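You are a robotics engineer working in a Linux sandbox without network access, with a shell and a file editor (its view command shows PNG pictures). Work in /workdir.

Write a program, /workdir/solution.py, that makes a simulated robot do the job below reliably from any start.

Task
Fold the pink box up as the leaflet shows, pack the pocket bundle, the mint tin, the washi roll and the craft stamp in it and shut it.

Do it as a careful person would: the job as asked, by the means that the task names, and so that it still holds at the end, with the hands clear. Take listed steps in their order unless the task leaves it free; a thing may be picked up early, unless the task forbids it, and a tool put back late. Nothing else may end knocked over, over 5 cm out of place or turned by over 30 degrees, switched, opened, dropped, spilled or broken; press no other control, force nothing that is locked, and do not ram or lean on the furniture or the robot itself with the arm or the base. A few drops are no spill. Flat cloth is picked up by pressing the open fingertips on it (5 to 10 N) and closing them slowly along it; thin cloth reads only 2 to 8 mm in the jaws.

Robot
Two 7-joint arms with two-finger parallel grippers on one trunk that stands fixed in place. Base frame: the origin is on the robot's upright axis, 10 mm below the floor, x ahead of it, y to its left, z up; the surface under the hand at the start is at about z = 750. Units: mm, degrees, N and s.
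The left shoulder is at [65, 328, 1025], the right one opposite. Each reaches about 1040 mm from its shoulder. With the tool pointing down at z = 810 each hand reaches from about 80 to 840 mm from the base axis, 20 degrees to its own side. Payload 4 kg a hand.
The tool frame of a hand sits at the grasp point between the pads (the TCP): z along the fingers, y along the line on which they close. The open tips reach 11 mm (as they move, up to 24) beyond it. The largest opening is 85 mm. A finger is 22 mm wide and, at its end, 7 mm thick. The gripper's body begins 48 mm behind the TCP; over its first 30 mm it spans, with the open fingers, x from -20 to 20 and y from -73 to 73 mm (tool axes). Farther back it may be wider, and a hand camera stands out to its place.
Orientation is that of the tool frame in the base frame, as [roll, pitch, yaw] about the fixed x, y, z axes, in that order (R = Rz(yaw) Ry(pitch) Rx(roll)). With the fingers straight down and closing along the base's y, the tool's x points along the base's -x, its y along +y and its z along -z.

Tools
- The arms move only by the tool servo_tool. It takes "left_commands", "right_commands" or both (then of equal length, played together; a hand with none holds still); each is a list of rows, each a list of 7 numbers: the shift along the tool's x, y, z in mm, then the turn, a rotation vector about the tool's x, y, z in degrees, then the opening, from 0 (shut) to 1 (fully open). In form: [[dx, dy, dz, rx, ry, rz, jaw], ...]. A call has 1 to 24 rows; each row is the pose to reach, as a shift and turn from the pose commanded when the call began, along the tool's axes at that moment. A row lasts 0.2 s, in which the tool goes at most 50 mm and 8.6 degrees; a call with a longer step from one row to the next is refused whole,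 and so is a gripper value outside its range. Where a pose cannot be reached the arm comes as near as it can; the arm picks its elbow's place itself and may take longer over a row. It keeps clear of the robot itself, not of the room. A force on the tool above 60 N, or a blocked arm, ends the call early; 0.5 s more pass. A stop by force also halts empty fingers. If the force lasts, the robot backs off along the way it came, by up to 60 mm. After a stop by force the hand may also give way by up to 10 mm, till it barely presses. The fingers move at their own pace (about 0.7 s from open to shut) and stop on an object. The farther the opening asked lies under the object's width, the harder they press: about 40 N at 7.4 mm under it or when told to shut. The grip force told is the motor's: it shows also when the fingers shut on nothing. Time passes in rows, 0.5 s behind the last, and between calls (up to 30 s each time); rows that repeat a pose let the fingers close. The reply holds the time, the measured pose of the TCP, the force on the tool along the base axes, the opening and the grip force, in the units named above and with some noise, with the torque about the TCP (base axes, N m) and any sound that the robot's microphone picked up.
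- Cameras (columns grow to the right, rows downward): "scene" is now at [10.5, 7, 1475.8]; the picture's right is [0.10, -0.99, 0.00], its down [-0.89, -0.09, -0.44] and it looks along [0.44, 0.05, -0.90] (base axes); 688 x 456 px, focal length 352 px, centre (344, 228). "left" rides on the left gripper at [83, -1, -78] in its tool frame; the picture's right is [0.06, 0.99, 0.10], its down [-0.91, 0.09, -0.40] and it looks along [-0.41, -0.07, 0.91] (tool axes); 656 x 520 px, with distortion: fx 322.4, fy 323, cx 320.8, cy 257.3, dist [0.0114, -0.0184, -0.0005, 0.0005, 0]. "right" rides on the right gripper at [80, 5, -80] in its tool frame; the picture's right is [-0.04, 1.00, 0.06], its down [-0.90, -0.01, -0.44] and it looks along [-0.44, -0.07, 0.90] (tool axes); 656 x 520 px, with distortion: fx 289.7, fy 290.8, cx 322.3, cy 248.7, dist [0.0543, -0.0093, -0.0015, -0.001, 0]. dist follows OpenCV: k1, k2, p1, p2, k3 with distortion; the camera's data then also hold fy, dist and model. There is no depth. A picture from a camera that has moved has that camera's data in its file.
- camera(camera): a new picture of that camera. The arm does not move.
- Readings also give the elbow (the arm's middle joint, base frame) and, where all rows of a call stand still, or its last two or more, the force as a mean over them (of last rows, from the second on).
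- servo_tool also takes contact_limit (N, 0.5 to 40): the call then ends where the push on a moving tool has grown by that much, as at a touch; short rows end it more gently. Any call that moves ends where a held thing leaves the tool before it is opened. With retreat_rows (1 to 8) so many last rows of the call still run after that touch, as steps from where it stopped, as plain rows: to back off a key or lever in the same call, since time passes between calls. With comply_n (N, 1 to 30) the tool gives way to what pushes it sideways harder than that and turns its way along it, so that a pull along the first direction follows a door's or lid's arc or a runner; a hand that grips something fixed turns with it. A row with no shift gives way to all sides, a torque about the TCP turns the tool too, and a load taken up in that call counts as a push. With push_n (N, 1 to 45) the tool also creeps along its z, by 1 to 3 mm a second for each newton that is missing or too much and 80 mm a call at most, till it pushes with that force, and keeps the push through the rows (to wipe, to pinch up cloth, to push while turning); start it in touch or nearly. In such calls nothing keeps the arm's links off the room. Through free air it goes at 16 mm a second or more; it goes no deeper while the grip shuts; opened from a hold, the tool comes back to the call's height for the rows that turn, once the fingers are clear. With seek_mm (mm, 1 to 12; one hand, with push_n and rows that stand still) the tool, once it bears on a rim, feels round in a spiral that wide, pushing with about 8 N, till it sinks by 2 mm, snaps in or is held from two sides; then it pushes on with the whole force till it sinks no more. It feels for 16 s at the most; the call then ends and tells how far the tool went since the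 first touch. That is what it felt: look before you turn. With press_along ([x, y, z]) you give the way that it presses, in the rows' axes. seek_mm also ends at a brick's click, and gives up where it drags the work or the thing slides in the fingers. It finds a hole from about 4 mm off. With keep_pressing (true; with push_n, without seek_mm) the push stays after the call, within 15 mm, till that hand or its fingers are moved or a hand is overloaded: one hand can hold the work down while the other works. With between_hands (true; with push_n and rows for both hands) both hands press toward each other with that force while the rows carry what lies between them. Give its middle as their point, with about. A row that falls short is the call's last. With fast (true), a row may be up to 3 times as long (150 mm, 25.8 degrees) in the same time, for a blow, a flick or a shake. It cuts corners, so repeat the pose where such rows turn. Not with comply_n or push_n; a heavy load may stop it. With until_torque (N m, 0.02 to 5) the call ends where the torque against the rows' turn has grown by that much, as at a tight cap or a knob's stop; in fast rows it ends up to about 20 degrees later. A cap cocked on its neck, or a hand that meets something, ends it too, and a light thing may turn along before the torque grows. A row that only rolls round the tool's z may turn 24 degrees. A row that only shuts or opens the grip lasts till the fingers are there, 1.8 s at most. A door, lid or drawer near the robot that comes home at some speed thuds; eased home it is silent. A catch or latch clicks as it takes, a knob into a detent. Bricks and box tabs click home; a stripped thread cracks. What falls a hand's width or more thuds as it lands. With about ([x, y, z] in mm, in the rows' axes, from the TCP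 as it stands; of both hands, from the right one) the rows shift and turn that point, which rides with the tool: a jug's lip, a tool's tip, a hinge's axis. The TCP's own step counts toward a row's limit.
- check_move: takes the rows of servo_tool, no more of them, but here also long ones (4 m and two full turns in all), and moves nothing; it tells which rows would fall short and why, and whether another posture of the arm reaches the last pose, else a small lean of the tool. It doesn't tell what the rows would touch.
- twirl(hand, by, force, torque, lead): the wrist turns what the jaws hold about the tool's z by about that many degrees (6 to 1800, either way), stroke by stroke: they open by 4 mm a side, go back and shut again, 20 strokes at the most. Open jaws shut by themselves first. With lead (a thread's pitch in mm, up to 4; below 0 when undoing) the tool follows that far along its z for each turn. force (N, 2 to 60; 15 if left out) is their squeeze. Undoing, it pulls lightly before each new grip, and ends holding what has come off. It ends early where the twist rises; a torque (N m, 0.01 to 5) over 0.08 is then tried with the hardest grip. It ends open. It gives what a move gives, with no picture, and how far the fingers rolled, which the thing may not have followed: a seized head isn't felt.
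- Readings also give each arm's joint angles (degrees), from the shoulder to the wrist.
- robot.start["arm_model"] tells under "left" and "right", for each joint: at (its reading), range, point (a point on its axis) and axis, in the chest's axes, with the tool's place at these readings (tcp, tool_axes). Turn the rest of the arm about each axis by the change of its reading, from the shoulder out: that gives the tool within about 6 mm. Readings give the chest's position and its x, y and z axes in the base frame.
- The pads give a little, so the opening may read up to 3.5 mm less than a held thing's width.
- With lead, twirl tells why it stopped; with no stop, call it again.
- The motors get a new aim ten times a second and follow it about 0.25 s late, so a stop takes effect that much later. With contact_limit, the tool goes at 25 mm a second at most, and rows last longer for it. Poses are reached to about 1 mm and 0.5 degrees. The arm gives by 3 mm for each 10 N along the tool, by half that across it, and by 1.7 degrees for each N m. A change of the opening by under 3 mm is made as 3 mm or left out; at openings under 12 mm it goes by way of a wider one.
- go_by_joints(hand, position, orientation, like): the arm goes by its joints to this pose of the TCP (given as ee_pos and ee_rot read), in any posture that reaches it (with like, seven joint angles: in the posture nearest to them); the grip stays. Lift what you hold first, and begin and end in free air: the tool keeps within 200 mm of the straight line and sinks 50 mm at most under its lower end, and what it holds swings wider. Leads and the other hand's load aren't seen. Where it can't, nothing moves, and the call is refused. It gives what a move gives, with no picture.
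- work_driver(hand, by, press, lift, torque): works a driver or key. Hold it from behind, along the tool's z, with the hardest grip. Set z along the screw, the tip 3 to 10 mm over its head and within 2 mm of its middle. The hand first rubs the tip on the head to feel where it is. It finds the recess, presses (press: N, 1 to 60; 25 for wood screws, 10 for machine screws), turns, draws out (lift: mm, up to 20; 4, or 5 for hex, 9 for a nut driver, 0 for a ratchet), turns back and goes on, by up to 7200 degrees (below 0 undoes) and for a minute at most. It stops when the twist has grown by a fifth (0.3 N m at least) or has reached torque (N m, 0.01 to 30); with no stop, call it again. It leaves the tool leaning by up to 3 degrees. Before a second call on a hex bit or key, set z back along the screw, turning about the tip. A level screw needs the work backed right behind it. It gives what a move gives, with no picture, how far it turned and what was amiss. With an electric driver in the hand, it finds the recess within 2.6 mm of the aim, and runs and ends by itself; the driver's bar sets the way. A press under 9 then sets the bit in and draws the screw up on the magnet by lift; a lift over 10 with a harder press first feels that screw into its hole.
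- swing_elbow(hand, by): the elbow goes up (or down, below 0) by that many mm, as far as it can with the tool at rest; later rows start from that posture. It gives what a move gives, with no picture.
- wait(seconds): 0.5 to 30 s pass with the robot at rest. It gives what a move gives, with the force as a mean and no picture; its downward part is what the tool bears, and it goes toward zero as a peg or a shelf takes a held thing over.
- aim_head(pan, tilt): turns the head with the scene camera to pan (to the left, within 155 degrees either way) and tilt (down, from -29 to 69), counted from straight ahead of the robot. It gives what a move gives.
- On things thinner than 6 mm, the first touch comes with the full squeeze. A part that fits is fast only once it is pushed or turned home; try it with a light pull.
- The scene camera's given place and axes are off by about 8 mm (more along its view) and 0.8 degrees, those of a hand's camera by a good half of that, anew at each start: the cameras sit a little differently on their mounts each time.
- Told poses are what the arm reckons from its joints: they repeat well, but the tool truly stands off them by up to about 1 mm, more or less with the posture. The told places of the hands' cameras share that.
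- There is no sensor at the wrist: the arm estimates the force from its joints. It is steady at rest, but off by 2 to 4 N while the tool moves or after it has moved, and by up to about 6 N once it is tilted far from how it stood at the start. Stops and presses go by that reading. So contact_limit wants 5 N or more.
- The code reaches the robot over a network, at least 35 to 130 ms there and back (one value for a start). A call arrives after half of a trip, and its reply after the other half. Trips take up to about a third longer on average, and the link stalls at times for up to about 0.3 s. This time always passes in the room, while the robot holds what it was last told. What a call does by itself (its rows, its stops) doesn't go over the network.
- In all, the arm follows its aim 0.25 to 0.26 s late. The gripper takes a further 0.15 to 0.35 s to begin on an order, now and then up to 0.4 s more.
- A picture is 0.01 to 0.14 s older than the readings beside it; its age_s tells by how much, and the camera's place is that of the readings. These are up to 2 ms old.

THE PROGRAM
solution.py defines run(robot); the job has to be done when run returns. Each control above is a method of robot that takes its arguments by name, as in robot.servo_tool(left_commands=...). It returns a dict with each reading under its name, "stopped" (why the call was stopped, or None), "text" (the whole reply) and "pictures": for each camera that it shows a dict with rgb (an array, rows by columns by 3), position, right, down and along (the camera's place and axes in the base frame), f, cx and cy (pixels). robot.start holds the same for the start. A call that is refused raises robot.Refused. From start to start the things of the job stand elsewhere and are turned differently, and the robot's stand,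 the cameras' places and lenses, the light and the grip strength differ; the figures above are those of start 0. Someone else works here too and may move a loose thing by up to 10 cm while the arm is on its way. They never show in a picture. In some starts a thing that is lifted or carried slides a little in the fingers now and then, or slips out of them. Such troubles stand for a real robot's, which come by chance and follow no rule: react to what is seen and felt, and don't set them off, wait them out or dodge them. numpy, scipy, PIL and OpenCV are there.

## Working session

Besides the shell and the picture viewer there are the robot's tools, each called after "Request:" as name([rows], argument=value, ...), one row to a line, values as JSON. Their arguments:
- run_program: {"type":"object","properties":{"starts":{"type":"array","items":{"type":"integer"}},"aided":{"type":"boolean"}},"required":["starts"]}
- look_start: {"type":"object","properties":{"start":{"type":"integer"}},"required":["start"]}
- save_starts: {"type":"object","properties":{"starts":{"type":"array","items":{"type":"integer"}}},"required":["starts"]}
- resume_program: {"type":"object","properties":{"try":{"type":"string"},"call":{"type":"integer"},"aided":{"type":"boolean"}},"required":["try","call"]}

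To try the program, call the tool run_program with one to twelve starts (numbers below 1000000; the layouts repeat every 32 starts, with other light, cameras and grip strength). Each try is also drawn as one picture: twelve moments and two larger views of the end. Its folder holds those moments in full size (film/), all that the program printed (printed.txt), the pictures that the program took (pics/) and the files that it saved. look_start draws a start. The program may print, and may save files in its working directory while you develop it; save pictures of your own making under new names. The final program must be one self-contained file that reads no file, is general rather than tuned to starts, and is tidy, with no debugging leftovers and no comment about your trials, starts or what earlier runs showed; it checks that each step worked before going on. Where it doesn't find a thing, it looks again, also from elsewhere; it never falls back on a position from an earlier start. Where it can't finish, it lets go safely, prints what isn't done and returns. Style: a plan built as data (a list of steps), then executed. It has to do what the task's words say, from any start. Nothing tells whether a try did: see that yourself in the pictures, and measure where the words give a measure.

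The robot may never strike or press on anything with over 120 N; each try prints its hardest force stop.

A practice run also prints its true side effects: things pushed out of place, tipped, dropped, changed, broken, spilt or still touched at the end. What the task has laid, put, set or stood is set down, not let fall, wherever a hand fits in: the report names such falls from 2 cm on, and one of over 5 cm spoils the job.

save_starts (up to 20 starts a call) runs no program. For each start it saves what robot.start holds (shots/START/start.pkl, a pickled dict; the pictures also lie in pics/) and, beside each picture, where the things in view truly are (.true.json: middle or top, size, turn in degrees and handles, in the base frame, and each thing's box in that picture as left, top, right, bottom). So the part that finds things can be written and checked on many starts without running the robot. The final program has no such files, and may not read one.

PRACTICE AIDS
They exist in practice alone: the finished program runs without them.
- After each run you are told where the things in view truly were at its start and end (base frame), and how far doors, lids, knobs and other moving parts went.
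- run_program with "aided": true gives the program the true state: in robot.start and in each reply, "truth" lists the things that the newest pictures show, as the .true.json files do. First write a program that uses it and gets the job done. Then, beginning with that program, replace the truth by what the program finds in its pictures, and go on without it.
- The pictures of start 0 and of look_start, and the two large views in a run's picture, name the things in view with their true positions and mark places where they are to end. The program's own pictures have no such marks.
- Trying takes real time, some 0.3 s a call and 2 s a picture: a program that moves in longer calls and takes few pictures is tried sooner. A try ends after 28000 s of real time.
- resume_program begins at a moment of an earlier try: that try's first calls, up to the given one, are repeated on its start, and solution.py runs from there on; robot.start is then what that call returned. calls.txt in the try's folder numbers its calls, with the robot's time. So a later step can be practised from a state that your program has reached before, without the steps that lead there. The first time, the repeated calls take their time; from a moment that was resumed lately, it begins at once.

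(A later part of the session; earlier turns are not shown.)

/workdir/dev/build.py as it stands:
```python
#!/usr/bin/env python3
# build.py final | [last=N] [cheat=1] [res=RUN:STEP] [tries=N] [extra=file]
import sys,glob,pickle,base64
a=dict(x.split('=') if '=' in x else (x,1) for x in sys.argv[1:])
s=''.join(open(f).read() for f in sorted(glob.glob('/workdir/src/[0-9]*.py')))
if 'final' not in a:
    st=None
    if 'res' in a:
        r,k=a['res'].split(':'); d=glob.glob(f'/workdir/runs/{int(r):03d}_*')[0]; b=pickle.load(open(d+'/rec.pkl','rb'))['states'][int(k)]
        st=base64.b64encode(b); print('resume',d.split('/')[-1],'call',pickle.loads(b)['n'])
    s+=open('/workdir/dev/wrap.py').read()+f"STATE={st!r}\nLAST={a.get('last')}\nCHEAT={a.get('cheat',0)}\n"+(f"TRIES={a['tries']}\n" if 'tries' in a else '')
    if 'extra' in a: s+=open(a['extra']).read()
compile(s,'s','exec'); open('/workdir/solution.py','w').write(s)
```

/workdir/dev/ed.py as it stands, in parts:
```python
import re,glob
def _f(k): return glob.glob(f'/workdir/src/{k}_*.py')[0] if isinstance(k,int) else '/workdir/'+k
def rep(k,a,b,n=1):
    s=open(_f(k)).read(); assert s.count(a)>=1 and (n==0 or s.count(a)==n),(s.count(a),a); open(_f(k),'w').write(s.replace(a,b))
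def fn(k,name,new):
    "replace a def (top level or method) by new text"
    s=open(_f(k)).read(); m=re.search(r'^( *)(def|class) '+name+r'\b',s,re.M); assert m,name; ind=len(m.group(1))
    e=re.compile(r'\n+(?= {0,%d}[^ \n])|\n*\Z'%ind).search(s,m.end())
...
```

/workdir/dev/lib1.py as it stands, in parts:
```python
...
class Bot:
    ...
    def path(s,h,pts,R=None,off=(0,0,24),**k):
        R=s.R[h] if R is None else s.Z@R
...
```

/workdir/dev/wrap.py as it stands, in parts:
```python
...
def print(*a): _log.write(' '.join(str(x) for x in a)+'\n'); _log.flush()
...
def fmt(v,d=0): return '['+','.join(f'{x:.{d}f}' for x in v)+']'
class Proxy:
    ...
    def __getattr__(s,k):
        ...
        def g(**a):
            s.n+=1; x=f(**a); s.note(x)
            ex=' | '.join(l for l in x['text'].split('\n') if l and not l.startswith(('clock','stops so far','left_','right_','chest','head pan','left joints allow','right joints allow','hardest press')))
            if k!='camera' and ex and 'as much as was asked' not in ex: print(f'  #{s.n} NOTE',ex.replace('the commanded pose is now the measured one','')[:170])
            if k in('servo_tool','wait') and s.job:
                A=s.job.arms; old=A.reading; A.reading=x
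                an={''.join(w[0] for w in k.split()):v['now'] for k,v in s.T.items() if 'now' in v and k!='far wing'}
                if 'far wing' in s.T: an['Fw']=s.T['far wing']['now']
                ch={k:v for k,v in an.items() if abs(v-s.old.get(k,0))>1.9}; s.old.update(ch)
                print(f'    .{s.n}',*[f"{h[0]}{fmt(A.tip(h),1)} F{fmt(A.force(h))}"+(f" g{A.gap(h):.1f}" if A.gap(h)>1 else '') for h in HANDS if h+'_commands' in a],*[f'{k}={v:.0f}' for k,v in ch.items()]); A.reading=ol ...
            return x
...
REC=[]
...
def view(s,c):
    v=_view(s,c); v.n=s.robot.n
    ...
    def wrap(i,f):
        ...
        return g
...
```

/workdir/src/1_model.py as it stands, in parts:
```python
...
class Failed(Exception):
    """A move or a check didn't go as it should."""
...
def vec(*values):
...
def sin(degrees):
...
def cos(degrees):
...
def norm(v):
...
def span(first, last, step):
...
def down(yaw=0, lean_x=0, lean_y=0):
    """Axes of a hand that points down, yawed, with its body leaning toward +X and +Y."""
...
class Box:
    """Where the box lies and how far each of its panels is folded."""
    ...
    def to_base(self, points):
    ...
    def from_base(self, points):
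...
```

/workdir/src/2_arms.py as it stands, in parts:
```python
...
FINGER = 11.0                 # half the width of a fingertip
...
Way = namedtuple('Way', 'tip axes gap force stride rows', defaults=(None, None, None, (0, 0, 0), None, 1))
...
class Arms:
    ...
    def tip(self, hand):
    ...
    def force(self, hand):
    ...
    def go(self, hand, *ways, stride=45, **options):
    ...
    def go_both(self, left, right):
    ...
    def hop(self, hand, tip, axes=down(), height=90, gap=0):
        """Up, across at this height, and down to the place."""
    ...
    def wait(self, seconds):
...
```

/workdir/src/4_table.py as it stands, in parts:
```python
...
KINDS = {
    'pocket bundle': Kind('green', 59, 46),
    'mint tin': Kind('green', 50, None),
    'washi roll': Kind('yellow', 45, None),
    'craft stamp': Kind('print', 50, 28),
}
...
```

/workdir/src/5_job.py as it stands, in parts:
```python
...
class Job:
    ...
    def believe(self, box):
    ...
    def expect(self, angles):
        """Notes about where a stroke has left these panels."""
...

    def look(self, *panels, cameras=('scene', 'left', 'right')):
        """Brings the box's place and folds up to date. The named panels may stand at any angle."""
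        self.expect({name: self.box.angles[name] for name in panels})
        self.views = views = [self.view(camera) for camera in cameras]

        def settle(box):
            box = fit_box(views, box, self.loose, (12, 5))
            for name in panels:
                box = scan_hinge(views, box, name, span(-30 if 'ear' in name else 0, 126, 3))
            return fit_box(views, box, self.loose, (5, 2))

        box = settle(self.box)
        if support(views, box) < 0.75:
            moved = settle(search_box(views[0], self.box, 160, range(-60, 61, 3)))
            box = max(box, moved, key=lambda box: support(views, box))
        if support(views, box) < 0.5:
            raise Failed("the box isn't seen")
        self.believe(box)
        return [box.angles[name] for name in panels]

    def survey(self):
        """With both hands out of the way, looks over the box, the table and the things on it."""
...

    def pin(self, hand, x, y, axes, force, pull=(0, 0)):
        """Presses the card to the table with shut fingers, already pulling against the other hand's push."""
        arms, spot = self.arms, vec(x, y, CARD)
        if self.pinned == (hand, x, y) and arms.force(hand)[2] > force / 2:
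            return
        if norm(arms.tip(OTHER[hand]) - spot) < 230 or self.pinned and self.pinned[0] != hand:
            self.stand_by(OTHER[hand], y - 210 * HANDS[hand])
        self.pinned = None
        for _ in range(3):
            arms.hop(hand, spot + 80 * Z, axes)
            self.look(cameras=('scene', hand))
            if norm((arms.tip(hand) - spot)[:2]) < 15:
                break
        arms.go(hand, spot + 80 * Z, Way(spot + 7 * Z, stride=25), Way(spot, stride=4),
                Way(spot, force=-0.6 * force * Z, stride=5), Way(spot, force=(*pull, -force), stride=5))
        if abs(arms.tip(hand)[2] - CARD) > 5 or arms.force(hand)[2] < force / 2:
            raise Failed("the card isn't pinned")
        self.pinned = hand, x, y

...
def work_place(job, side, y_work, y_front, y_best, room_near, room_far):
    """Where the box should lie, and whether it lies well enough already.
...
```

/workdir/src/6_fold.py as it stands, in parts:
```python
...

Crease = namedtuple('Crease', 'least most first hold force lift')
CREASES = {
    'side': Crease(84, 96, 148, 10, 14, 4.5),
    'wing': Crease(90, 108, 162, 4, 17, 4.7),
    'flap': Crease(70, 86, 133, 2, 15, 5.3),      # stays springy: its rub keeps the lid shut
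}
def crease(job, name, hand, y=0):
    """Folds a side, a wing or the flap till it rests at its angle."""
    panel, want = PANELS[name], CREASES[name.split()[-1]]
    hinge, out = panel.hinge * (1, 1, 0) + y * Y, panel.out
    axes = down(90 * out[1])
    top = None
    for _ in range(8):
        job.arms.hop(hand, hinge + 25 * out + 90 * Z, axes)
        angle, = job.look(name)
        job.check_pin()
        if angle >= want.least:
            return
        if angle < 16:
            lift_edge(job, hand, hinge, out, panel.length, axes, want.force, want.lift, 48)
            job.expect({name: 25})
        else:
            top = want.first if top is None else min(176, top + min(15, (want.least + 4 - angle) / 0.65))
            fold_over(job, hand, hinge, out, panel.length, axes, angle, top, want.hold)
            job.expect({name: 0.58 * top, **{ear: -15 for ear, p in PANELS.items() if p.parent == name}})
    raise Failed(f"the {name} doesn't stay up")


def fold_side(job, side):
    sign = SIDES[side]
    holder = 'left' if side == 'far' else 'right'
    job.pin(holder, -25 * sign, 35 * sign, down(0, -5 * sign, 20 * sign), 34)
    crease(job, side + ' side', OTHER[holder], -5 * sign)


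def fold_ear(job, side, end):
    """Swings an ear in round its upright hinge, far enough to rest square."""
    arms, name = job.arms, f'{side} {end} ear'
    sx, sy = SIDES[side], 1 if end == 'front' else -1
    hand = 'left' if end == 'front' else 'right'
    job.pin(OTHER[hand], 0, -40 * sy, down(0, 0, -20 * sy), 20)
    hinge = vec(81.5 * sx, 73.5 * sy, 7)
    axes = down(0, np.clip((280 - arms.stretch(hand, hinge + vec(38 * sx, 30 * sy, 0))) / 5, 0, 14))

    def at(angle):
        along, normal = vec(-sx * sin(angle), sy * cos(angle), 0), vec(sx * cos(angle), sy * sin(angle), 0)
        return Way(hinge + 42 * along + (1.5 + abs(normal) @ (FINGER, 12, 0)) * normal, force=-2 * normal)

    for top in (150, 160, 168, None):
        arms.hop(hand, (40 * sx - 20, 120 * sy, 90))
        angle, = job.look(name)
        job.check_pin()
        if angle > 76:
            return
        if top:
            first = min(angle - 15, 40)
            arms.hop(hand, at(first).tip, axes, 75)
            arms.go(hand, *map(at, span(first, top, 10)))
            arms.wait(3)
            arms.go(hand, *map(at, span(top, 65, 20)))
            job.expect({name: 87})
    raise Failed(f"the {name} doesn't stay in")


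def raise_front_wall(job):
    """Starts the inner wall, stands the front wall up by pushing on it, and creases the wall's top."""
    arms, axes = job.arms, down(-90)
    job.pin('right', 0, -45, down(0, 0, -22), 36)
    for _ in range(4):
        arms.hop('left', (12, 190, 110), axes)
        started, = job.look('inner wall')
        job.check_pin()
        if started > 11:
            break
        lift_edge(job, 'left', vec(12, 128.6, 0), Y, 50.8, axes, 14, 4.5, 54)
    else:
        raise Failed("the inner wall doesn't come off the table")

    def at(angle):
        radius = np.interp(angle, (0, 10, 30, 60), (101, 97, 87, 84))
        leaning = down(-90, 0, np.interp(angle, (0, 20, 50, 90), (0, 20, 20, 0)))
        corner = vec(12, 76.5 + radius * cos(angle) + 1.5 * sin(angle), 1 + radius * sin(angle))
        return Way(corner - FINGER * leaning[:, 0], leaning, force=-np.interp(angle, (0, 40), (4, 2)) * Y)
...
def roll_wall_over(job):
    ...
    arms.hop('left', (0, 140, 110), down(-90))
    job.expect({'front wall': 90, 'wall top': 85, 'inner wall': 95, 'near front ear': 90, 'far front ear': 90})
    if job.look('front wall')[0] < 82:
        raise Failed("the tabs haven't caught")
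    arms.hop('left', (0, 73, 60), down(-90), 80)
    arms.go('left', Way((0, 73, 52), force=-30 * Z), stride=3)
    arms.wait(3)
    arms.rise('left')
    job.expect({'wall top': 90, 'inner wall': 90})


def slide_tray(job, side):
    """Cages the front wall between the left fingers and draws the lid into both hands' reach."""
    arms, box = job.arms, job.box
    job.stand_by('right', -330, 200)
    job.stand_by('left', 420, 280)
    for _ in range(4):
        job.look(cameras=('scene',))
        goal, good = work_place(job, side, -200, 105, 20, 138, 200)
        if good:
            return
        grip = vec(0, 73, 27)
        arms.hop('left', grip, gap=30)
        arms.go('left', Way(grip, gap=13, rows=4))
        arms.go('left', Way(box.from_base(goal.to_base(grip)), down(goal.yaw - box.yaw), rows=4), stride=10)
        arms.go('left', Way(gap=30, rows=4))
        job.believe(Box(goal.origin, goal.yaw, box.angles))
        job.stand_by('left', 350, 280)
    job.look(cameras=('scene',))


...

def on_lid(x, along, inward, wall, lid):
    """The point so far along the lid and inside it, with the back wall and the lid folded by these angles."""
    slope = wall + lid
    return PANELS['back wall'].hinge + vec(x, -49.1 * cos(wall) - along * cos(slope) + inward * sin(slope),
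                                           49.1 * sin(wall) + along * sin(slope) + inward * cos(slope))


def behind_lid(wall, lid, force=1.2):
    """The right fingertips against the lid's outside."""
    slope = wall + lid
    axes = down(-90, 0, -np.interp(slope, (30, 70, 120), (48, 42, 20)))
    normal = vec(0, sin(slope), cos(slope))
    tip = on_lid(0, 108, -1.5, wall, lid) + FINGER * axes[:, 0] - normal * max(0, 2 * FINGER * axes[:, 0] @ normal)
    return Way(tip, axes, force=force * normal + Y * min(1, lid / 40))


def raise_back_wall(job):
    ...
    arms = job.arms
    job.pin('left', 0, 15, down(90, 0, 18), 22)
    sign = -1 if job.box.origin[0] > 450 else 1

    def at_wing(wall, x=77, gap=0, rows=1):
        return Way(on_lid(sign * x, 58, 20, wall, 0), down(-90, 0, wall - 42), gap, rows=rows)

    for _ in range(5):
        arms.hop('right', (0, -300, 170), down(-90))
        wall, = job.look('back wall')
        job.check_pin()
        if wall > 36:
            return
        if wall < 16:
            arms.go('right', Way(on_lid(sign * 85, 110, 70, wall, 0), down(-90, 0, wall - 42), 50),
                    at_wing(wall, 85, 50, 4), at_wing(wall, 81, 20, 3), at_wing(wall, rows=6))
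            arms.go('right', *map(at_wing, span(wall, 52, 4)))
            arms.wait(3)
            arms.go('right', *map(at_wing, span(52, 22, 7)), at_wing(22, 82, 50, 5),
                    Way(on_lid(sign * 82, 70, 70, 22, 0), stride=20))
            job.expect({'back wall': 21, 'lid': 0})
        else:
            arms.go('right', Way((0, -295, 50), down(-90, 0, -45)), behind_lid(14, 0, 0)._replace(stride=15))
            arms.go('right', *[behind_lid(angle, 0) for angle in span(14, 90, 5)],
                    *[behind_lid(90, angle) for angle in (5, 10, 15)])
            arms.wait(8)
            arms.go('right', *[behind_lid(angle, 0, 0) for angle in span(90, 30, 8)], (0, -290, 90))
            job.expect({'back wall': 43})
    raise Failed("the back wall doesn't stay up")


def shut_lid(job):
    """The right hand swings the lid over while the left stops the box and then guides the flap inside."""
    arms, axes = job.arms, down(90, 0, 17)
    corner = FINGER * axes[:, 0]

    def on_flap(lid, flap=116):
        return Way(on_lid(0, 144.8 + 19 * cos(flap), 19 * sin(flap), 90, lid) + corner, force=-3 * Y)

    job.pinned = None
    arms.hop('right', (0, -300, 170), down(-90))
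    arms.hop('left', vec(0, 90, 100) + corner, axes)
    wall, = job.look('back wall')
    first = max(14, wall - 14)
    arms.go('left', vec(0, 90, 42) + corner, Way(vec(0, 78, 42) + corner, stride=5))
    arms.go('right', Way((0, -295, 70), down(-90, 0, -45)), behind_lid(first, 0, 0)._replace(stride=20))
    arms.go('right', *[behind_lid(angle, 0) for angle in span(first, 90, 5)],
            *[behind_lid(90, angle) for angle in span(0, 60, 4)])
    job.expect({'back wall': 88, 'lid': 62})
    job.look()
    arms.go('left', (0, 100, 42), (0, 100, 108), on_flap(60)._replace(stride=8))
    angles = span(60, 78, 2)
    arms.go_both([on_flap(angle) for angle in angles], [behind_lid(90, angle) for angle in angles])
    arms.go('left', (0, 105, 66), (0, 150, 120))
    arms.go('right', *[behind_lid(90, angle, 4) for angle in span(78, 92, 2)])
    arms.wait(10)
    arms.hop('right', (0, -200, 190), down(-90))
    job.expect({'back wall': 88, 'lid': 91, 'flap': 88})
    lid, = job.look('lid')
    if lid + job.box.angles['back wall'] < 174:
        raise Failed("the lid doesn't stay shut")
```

```bash
cd /workdir && cat > /tmp/e1.py <<'EOF'
import sys; sys.path.insert(0,'/workdir/dev')
from ed import *
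rep(6,"""    'side': Crease(84, 96, 148, 10, 14, 4.5),
    'wing': Crease(90, 108, 162, 4, 17, 4.7),
    'flap': Crease(70, 86, 133, 2, 15, 5.3), ""","""    'side': Crease(84, 148, 10, 19, 4.5),
    'wing': Crease(91, 162, 4, 18, 4.7),
    'flap': Crease(70, 133, 2, 17, 5.3), """)
rep(6,"'least most first hold force lift'","'least first hold force lift'")
rep(6,"""    for _ in range(8):
        job.arms.hop(hand, hinge + 25""","""    for attempt in range(7):
        job.arms.hop(hand, hinge + 25""")
rep(6,"axes, want.force, want.lift, 48)","axes, want.force + min(attempt, 2) * 2, want.lift, 48)")
rep(6,"down(0, -5 * sign, 20 * sign), 34)","down(0, -5 * sign, 20 * sign), 34, (8 * sign, 0))")
rep(6,"down(0, 0, -20 * sy), 20)","down(0, 0, -20 * sy), 32)")
rep(6,"(150, 160, 168, None)","(146, 156, 166, None)")
rep(6,"""    job.pin('right', 0, -45, down(0, 0, -22), 36)
    for _ in range(4):""","""    job.pin('right', 0, -45, down(0, 0, -22), 36, (0, 5))
    for attempt in range(4):""")
rep(6,"axes, 14, 4.5, 54)","axes, 17 + attempt * 2, 4.5, 54)")
rep(6,"""    job.expect({'wall top': 90, 'inner wall': 90})""","""    job.fix('front wall', 'wall top', 'inner wall', 'near front ear', 'far front ear', 'near side', 'far side')""")
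rep(5,"""    def look(self, *panels""","""    def fix(self, *panels):
        \"\"\"Notes that these panels are locked square.\"\"\"
        self.box.angles.update(dict.fromkeys(panels, 90))
        self.loose = [name for name in self.loose if name not in panels]

    def look(self, *panels""")
fn(6,'slide_tray','''
def slide_tray(job, side):
    """Cages the front wall between the left fingers and draws the lid into both hands' reach."""
    arms, box = job.arms, job.box
    for _ in range(5):
        job.survey()
        goal, good = work_place(job, side, -200, 105, 20, 138, 200)
        if good:
            return
        grip = vec(0, 73, 27)
        job.hover('left', grip + 70 * Z, down(), 30)
        arms.go('left', Way(grip, stride=25), Way(grip, gap=13, rows=4))
        arms.go('left', Way(box.from_base(goal.to_base(grip)), down(goal.yaw - box.yaw), rows=4), stride=10)
        arms.go('left', Way(gap=30, rows=4))
        job.believe(Box(goal.origin, goal.yaw, box.angles))
    raise Failed("the box doesn't follow the fingers")
''')
rep(5,"""        for _ in range(3):
            arms.hop(hand, spot + 80 * Z, axes)
            self.look(cameras=('scene', hand))
            if norm((arms.tip(hand) - spot)[:2]) < 15:
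                break
        arms.go(hand, spot + 80 * Z, Way(spot + 7""","""        self.hover(hand, spot + 80 * Z, axes)
        arms.go(hand, Way(spot + 7""")
rep(5,"""    def pin(self""","""    def hover(self, hand, spot, axes, gap=0):
        \"\"\"Brings a hand over a spot of the box, and follows the box if it has moved meanwhile.\"\"\"
        for _ in range(3):
            self.arms.hop(hand, spot, axes, gap=gap)
            self.look(cameras=('scene', hand))
            if norm((self.arms.tip(hand) - spot)[:2]) < 15:
                break
        self.arms.go(hand, Way(spot, axes))

    def pin(self""")
fn(6,'behind_lid','''
def behind_lid(wall, lid, force=1.2, backing=1):
    """A right fingertip against the lid's outside. As the lid comes over, the other one stands behind the wall."""
    slope = wall + lid
    yaw, lean, gap, along = (np.interp(slope, (30, 70, 100, 125, 145, 180), values) for values in (
        (-90, -90, 0, 0, 0, 0), (48, 43, 43, 43, 43, 8), (0, 0, 0, 76, 76, 76), (108, 108, 95, 72, 70.4, 77.4)))
    axes = down(yaw, 0, -lean)
    normal = vec(0, sin(slope), cos(slope))
    finger = on_lid(0, along, -1.5 - abs(normal @ axes) @ (FINGER, 3.5, 0), wall, lid)
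    return Way(finger + axes[:, 1] * (gap / 2 + 3.5), axes, gap, force * normal + backing * min(1, lid / 40) * Y)
''')
rep(6,"""        arms.hop('right', (0, -300, 170), down(-90))
        wall, = job.look('back wall')""","""        arms.hop('right', LID_LOOKOUT)
        wall, = job.look('back wall')""")
rep(6,"job.expect({'back wall': 21, 'lid': 0})","job.expect({'back wall': 21})")
rep(6,"""            job.expect({'back wall': 43})""","""            job.expect({'back wall': 43})
            job.box.angles['lid'] = 3""")
rep(6,"if wall < 16:\n            arms.go('right', Way(on_lid","if wall < 14:\n            arms.go('right', Way(on_lid")
rep(6,"def on_lid(","LID_LOOKOUT = (-20, -300, 170)\n\n\ndef on_lid(")
fn(6,'shut_lid','''
def shut_lid(job):
    """The right hand swings the lid over while the left stops the box and then guides the flap inside."""
    arms, axes = job.arms, down(90, 0, 17)
    corner = FINGER * axes[:, 0]

    def on_flap(lid, flap):
        return Way(on_lid(0, 144.8 + 19 * cos(flap), 19 * sin(flap), 90, lid) + corner, force=-4 * Y)

    job.pinned = None
    arms.hop('right', LID_LOOKOUT, height=210)
    arms.hop('left', vec(0, 90, 100) + corner, axes)
    wall, = job.look('back wall')
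    first = max(14, wall - 14)
    arms.go('left', vec(0, 90, 100) + corner, vec(0, 90, 42) + corner, Way(vec(0, 78, 42) + corner, stride=5))
    arms.go('right', Way((0, -295, 70), down(-90, 0, -45)), behind_lid(first, 0, 0)._replace(stride=20))
    arms.go('right', *[behind_lid(angle, 0) for angle in span(first, 90, 5)],
            *[behind_lid(90, angle, 2) for angle in span(0, 58, 2.5)])
    arms.go('left', (0, 100, 42), (0, 100, 108))
    for flap in (114, 120, 126):
        arms.go_both([on_flap(58, 65), on_flap(58, flap)._replace(stride=4)], [behind_lid(90, 58, 3, 2)])
        angles = span(58, 78, 2)
        arms.go_both([on_flap(angle, flap) for angle in angles], [behind_lid(90, angle, 3, 3) for angle in angles])
        if arms.force('right')[2] < 12:
            break
        arms.go_both([on_flap(58, flap)._replace(rows=6)], [behind_lid(90, angle) for angle in span(78, 58, 4)])
    else:
        raise Failed("the flap doesn't go in")
    arms.go('left', (0, 105, 66), (0, 150, 120))
    arms.go('right', *[behind_lid(90, angle, 6) for angle in span(78, 92, 2)])
    arms.wait(10)
    arms.go('right', behind_lid(90, 80, 0, -6))
    arms.hop('right', (-20, -130, 190))
    job.expect({'back wall': 88, 'lid': 91, 'flap': 88})
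    lid, = job.look('lid')
    if lid + job.box.angles['back wall'] < 174:
        raise Failed("the lid doesn't stay shut")
''')
EOF
python3 /tmp/e1.py && cat > /tmp/x_fix.py <<'EOF'
_rb=raise_back_wall
def raise_back_wall2(job):
    job.fix('front wall', 'wall top', 'inner wall', 'near front ear', 'far front ear', 'near side', 'far side'); _rb(job)
PLAN=[(t,raise_back_wall2 if f is _rb else f,*a) for t,f,*a in PLAN]
EOF
python3 dev/build.py tries=1 res=51:18 extra=/tmp/x_fix.py; head -3 runs/051_start0/calls.txt; tail -3 runs/051_start0/calls.txt
```

```text
resume 051_start0 call 311
1 1.3 s servo_tool
2 8.6 s go_by_joints
3 12.1 s servo_tool
364 664.8 s camera
365 667.1 s servo_tool
366 668.2 s servo_tool
```

Request:
resume_program(try="051_start0", call=311, aided=true)

```text
start 0: the program ran to its end; ended at 662 s after 48 calls; force stops 0; side effects: none; picture: runs/052_start0/film.png
truly, at the start (base frame, mm): pink box middle [475.0, -96.0, 751.0], turned 148.0 degrees; pocket bundle middle [503.0, 318.0, 758.0], turned -71.0 degrees; pink box inside top [474.0, -98.0, 753.0], turned 148.0 degrees; mint tin middle [367.0, 308.0, 760.0], turned 6.0 degrees; washi roll middle [351.0, 201.0, 759.0], turned -7.0 degrees; craft stamp middle [517.0, 243.0, 760.0], turned 109.0 degrees; pink box right side middle [385.0, -40.0, 751.0], turned to -0.0 degrees (shut 90.0, open 0.0); pink box back wall middle [421.0, -182.0, 751.0], turned to -0.0 degrees (shut 90.0, open 0.0); pink box front wall middle [529.0, -11.0, 751.0], turned to -0.0 degrees (shut 90.0, open 0.0); pink box right back ear middle [332.0, -125.0, 751.0], turned to 0.0 degrees (shut 90.0, open 0.0); pink box right front ear middle [440.0, 47.0, 751.0], turned to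 -0.0 degrees (shut 90.0, open 0.0); pink box wall top middle [544.0, 13.0, 751.0], turned to -0.0 degrees (shut 90.0, open 0.0); pink box left side middle [565.0, -153.0, 751.0], turned to -0.0 degrees (shut 90.0, open 0.0); pink box inner wall middle [558.0, 36.0, 751.0], turned to 0.0 degrees (shut 90.0, open 0.0); pink box left back ear middle [511.0, -238.0, 751.0], turned to 0.0 degrees (shut 90.0, open 0.0); pink box left front ear middle [619.0, -66.0, 751.0], turned to -0.0 degrees (shut 90.0, open 0.0)
truly, at the end (base frame, mm): pink box middle [402.0, 17.0, 751.0], turned -174.0 degrees; pocket bundle middle [503.0, 318.0, 758.0], turned -71.0 degrees; pink box inside top [402.0, 15.0, 753.0], turned -174.0 degrees; mint tin middle [367.0, 308.0, 760.0], turned 6.0 degrees; washi roll middle [351.0, 201.0, 759.0], turned -7.0 degrees; craft stamp middle [517.0, 243.0, 760.0], turned 109.0 degrees; pink box wall top middle [394.0, 90.0, 800.0], turned to 89.7 degrees (shut 90.0, open 0.0); pink box front wall middle [394.0, 93.0, 776.0], turned to 89.4 degrees (shut 90.0, open 0.0); pink box inner wall middle [394.0, 86.0, 776.0], turned to 89.5 degrees (shut 90.0, open 0.0); pink box lid flap middle [395.0, 82.0, 778.0], turned to 86.3 degrees (shut 90.0, open 0.0); pink box left front ear middle [446.0, 95.0, 776.0], turned to 89.6 degrees (shut 90.0, open 0.0); pink box lid middle [402.0, 10.0, 799.0], turned to 93.4 degrees (shut 90.0, open 0.0); pink box back wall middle [409.0, -61.0, 776.0], turned to 87.6 degrees (shut 90.0, open 0.0); pink box left back ear middle [463.0, -51.0, 776.0], turned to 89.4 degrees (shut 90.0, open 0.0); pink box left lid wing middle [478.0, 20.0, 780.0], turned to 90.4 degrees (shut 90.0, open 0.0); pink box left side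 middle [483.0, 25.0, 776.0], turned to 89.5 degrees (shut 90.0, open 0.0)
truly, parts that move: pink box right side turns from 90 (shut) to 0 (open) degrees: -0 at the start, -0 to 143.7 on the way, 89.6 at the end; pink box back wall turns from 90 (shut) to 0 (open) degrees: -0 at the start, -0.1 to 90.5 on the way, 87.6 at the end; pink box front wall turns from 90 (shut) to 0 (open) degrees: -0 at the start, -0 to 90.6 on the way, 89.4 at the end; pink box right back ear turns from 90 (shut) to 0 (open) degrees: 0 at the start, -21.3 to 161.9 on the way, 90.4 at the end; pink box right front ear turns from 90 (shut) to 0 (open) degrees: -0 at the start, -21.3 to 147.8 on the way, 89.6 at the end; pink box wall top turns from 90 (shut) to 0 (open) degrees: -0 at the start, -0 to 97.9 on the way, 89.7 at the end; pink box left side turns from 90 (shut) to 0 (open) degrees: -0 at the start, -0 to 142.7 on the way, 89.5 at the end; pink box inner wall turns from 90 (shut) to 0 (open) degrees: 0 at the start, 0 to 105.1 on the way, 89.5 at the end
```

```bash
cd /workdir; dev/L 52
```

```text
== 18 raise_back_wall2 #312 t=551 [410,15,750]6.7 s1.00 e[1.9,0.1,-0.2,-0.3] 
    .313 l[-0.1,15.4,83.5] F[-0,1,1] nw=96 f=78 fbe=85 nbe=93 fs=89 ns=89 iw=90 wt=90 fw=89 ffe=90 nfe=90 Fw=96
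  look #315 t=556 [408,15,750]7.0 s1.00 e[-0.1,-0.6,-0.2,0.0] 
    .316 l[0.6,15.5,83.6] F[0,0,0]
    .317 l[0.2,15.6,6.0] F[-1,-0,34]
    .318 r[-19.8,-300.2,169.6] F[0,2,-2]
  look #321 t=563 [408,15,750]6.9 s0.98 e[-0.0,-0.7,-0.2,-0.1] back wall=0/0
    .322 r[78.0,-182.9,20.7] F[-3,-1,-3] g2.8 Fw=90
    .323 r[77.9,-182.8,20.9] F[-1,1,-3] g2.8
    .324 r[77.0,-128.8,96.7] F[-3,-1,-2] g2.8 l=3
    .325
    .326 r[81.9,-160.0,109.6] F[-1,0,-2] g49.6 l=0
    .327 r[-20.0,-298.8,169.0] F[-2,3,-1] bw=20
  look #330 t=586 [408,16,750]7.2 s0.98 e[0.1,-0.3,-0.2,0.2] back wall=21/20
    .331 r[-3.2,-230.9,26.6] F[-1,-0,-3]
    .332 r[-0.5,-69.4,142.4] F[-1,-2,-2] l=9
    .333 r[-0.5,-62.9,129.4] F[-2,-2,-2] g14.9 l=14
    .334
    .335 r[0.2,-290.2,89.0] F[-0,-1,-1] bw=44
    .336 r[-19.7,-299.6,168.5] F[0,1,-1]
  look #339 t=615 [408,15,750]7.1 s0.98 e[0.2,-0.7,-0.2,0.1] back wall=42/44
done: raise the back wall
== 19 shut_lid #339 t=615 [408,15,750]7.1 s0.98 e[0.2,-0.7,-0.2,0.1] 
    .340 r[-19.8,-299.3,168.5] F[-1,2,-1]
    .341 l[-0.5,101.2,97.9] F[-0,-1,1] l=0
  look #344 t=620 [408,16,750]7.1 s0.98 e[0.2,-0.4,-0.2,0.1] back wall=42/44
    .345 l[-0.3,89.0,39.3] F[-1,-0,1]
    .346 r[-3.3,-220.9,61.6] F[-2,-2,-1]
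    .347 r[-0.3,-63.3,136.0] F[-2,-3,-2] g5.9 l=12 bw=90
    .348 r[-0.1,-47.9,61.1] F[-1,-3,-2] g76.3 l=59 fbe=90
    .349 l[0.6,100.7,109.0] F[-2,-0,-0]
    .350 l[-0.2,58.5,106.4] F[-1,5,2] r[-0.4,-49.2,60.8] F[-2,-5,-1] g76.9 l=64 bw=86 f=114
    .351 l[-0.4,70.4,59.5] F[-1,4,1] r[-0.0,-42.6,51.3] F[-1,-5,-1] g76.9 l=82 f=116
    .352 l[0.1,150.1,120.9] F[-1,0,0] bw=89 f=95
    .353 r[-0.2,-39.3,42.5] F[-2,-1,4] g76.9 l=92 f=88
    .354
    .355 r[-0.0,-46.1,49.7] F[-1,-0,-1] g76.3 nbe=90
    .356 r[-19.3,-129.3,188.7] F[-2,3,-2]
  look #359 t=661 [402,17,750]6.2 s1.00 e[-0.2,-0.1,-0.2,0.2] lid=92/93
done: shut the lid
== end #359 t=661 [402,17,750]6.2 s1.00 e[-0.2,-0.1,-0.2,0.2] floor=0/0 front wall=90/89 wall top=90/90 inner wall=90/90 back wall=87/88 lid=92/93 flap=88/86 near side=90/90 near front ear=9
```

```bash
cd /workdir && cat > /tmp/e2.py <<'EOF'
import sys; sys.path.insert(0,'/workdir/dev')
from ed import *
rep('dev/wrap.py',"""                print(f'    .{s.n}',""","""                t=s.box(); bx=''
                if t is not None:
                    d=vec(*s.job.box.from_base(t.origin)[:2],t.yaw-s.job.box.yaw); q=vec(*t.origin[:2],t.yaw)
                    if norm(q-s.old.get('box',0))>1.4: s.old['box']=q; bx='box'+fmt(d,1)
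                for k2 in KINDS:
                    if k2 in s.T:
                        q=vec(*s.T[k2]['centre'])
                        if norm(q-s.old.get(k2,q))>1.9 or k2 not in s.old: s.old[k2]=q; bx+=f" {k2.split()[1]}{fmt(s.job.box.from_base(q))}{s.T[k2]['yaw']-s.job.box.yaw:.0f}"+(f"/tilt{s.T[k2]['tilt']:.0f}" if s.T[k2].get('tilt') else '')
                print(f'    .{s.n}',""")
rep('dev/wrap.py',"for k,v in ch.items()]); A.reading","for k,v in ch.items()],bx); A.reading")
EOF
python3 /tmp/e2.py; cat > /tmp/x_close.py <<'EOF'
def closeups(job):
    A=job.arms
    for n in KINDS:
        p=job.box.from_base(job.robot.T[n]['centre'])*(1,1,0)
        try:
            A.hop('left',p+(-70,0,110),gap=80); job.view('left'); REC[-1]['thing']=n
            A.go('left',p+(0,0,55)); job.view('left'); REC[-1]['thing']=n
        except Failed as e: print(n,e)
PLAN=PLAN[:4]+[('close',closeups)]
EOF
python3 dev/build.py extra=/tmp/x_close.py; python3 -c "
import json;print(json.dumps([t for t in json.load(open('/workdir/shots/3/pics/000_scene.true.json'))['things'] if 'box' not in t['name'] or 'inside' in t['name']]))"
```

```text
[{"name": "pocket bundle", "centre": [429.0, 64.0, 745.0], "size": [58.0, 44.0, 18.0], "yaw": -117.0, "tilt": 0, "foot_top_z": [736.0, 753.0], "box": [330, 210, 356, 234]}, {"name": "pink box inside", "top": [444.0, -172.0, 739.0], "size": [136.0, 116.0], "yaw": 177.0}, {"name": "mint tin", "centre": [495.0, 166.0, 745.0], "size": [48.0, 48.0, 19.0], "yaw": 39.0, "tilt": 0, "foot_top_z": [736.0, 755.0], "box": [303, 189, 320, 206]}, {"name": "washi roll", "centre": [515.0, 58.0, 745.0], "size": [45.0, 45.0, 18.0], "yaw": 25.0, "tilt": 0, "foot_top_z": [736.0, 754.0], "box": [341, 188, 357, 205]}, {"name": "craft stamp", "centre": [398.0, 171.0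, 746.0], "size": [50.0, 28.0, 20.0], "yaw": 159.0, "tilt": 0, "foot_top_z": [736.0, 756.0], "box": [294, 216, 312, 237]}]
```

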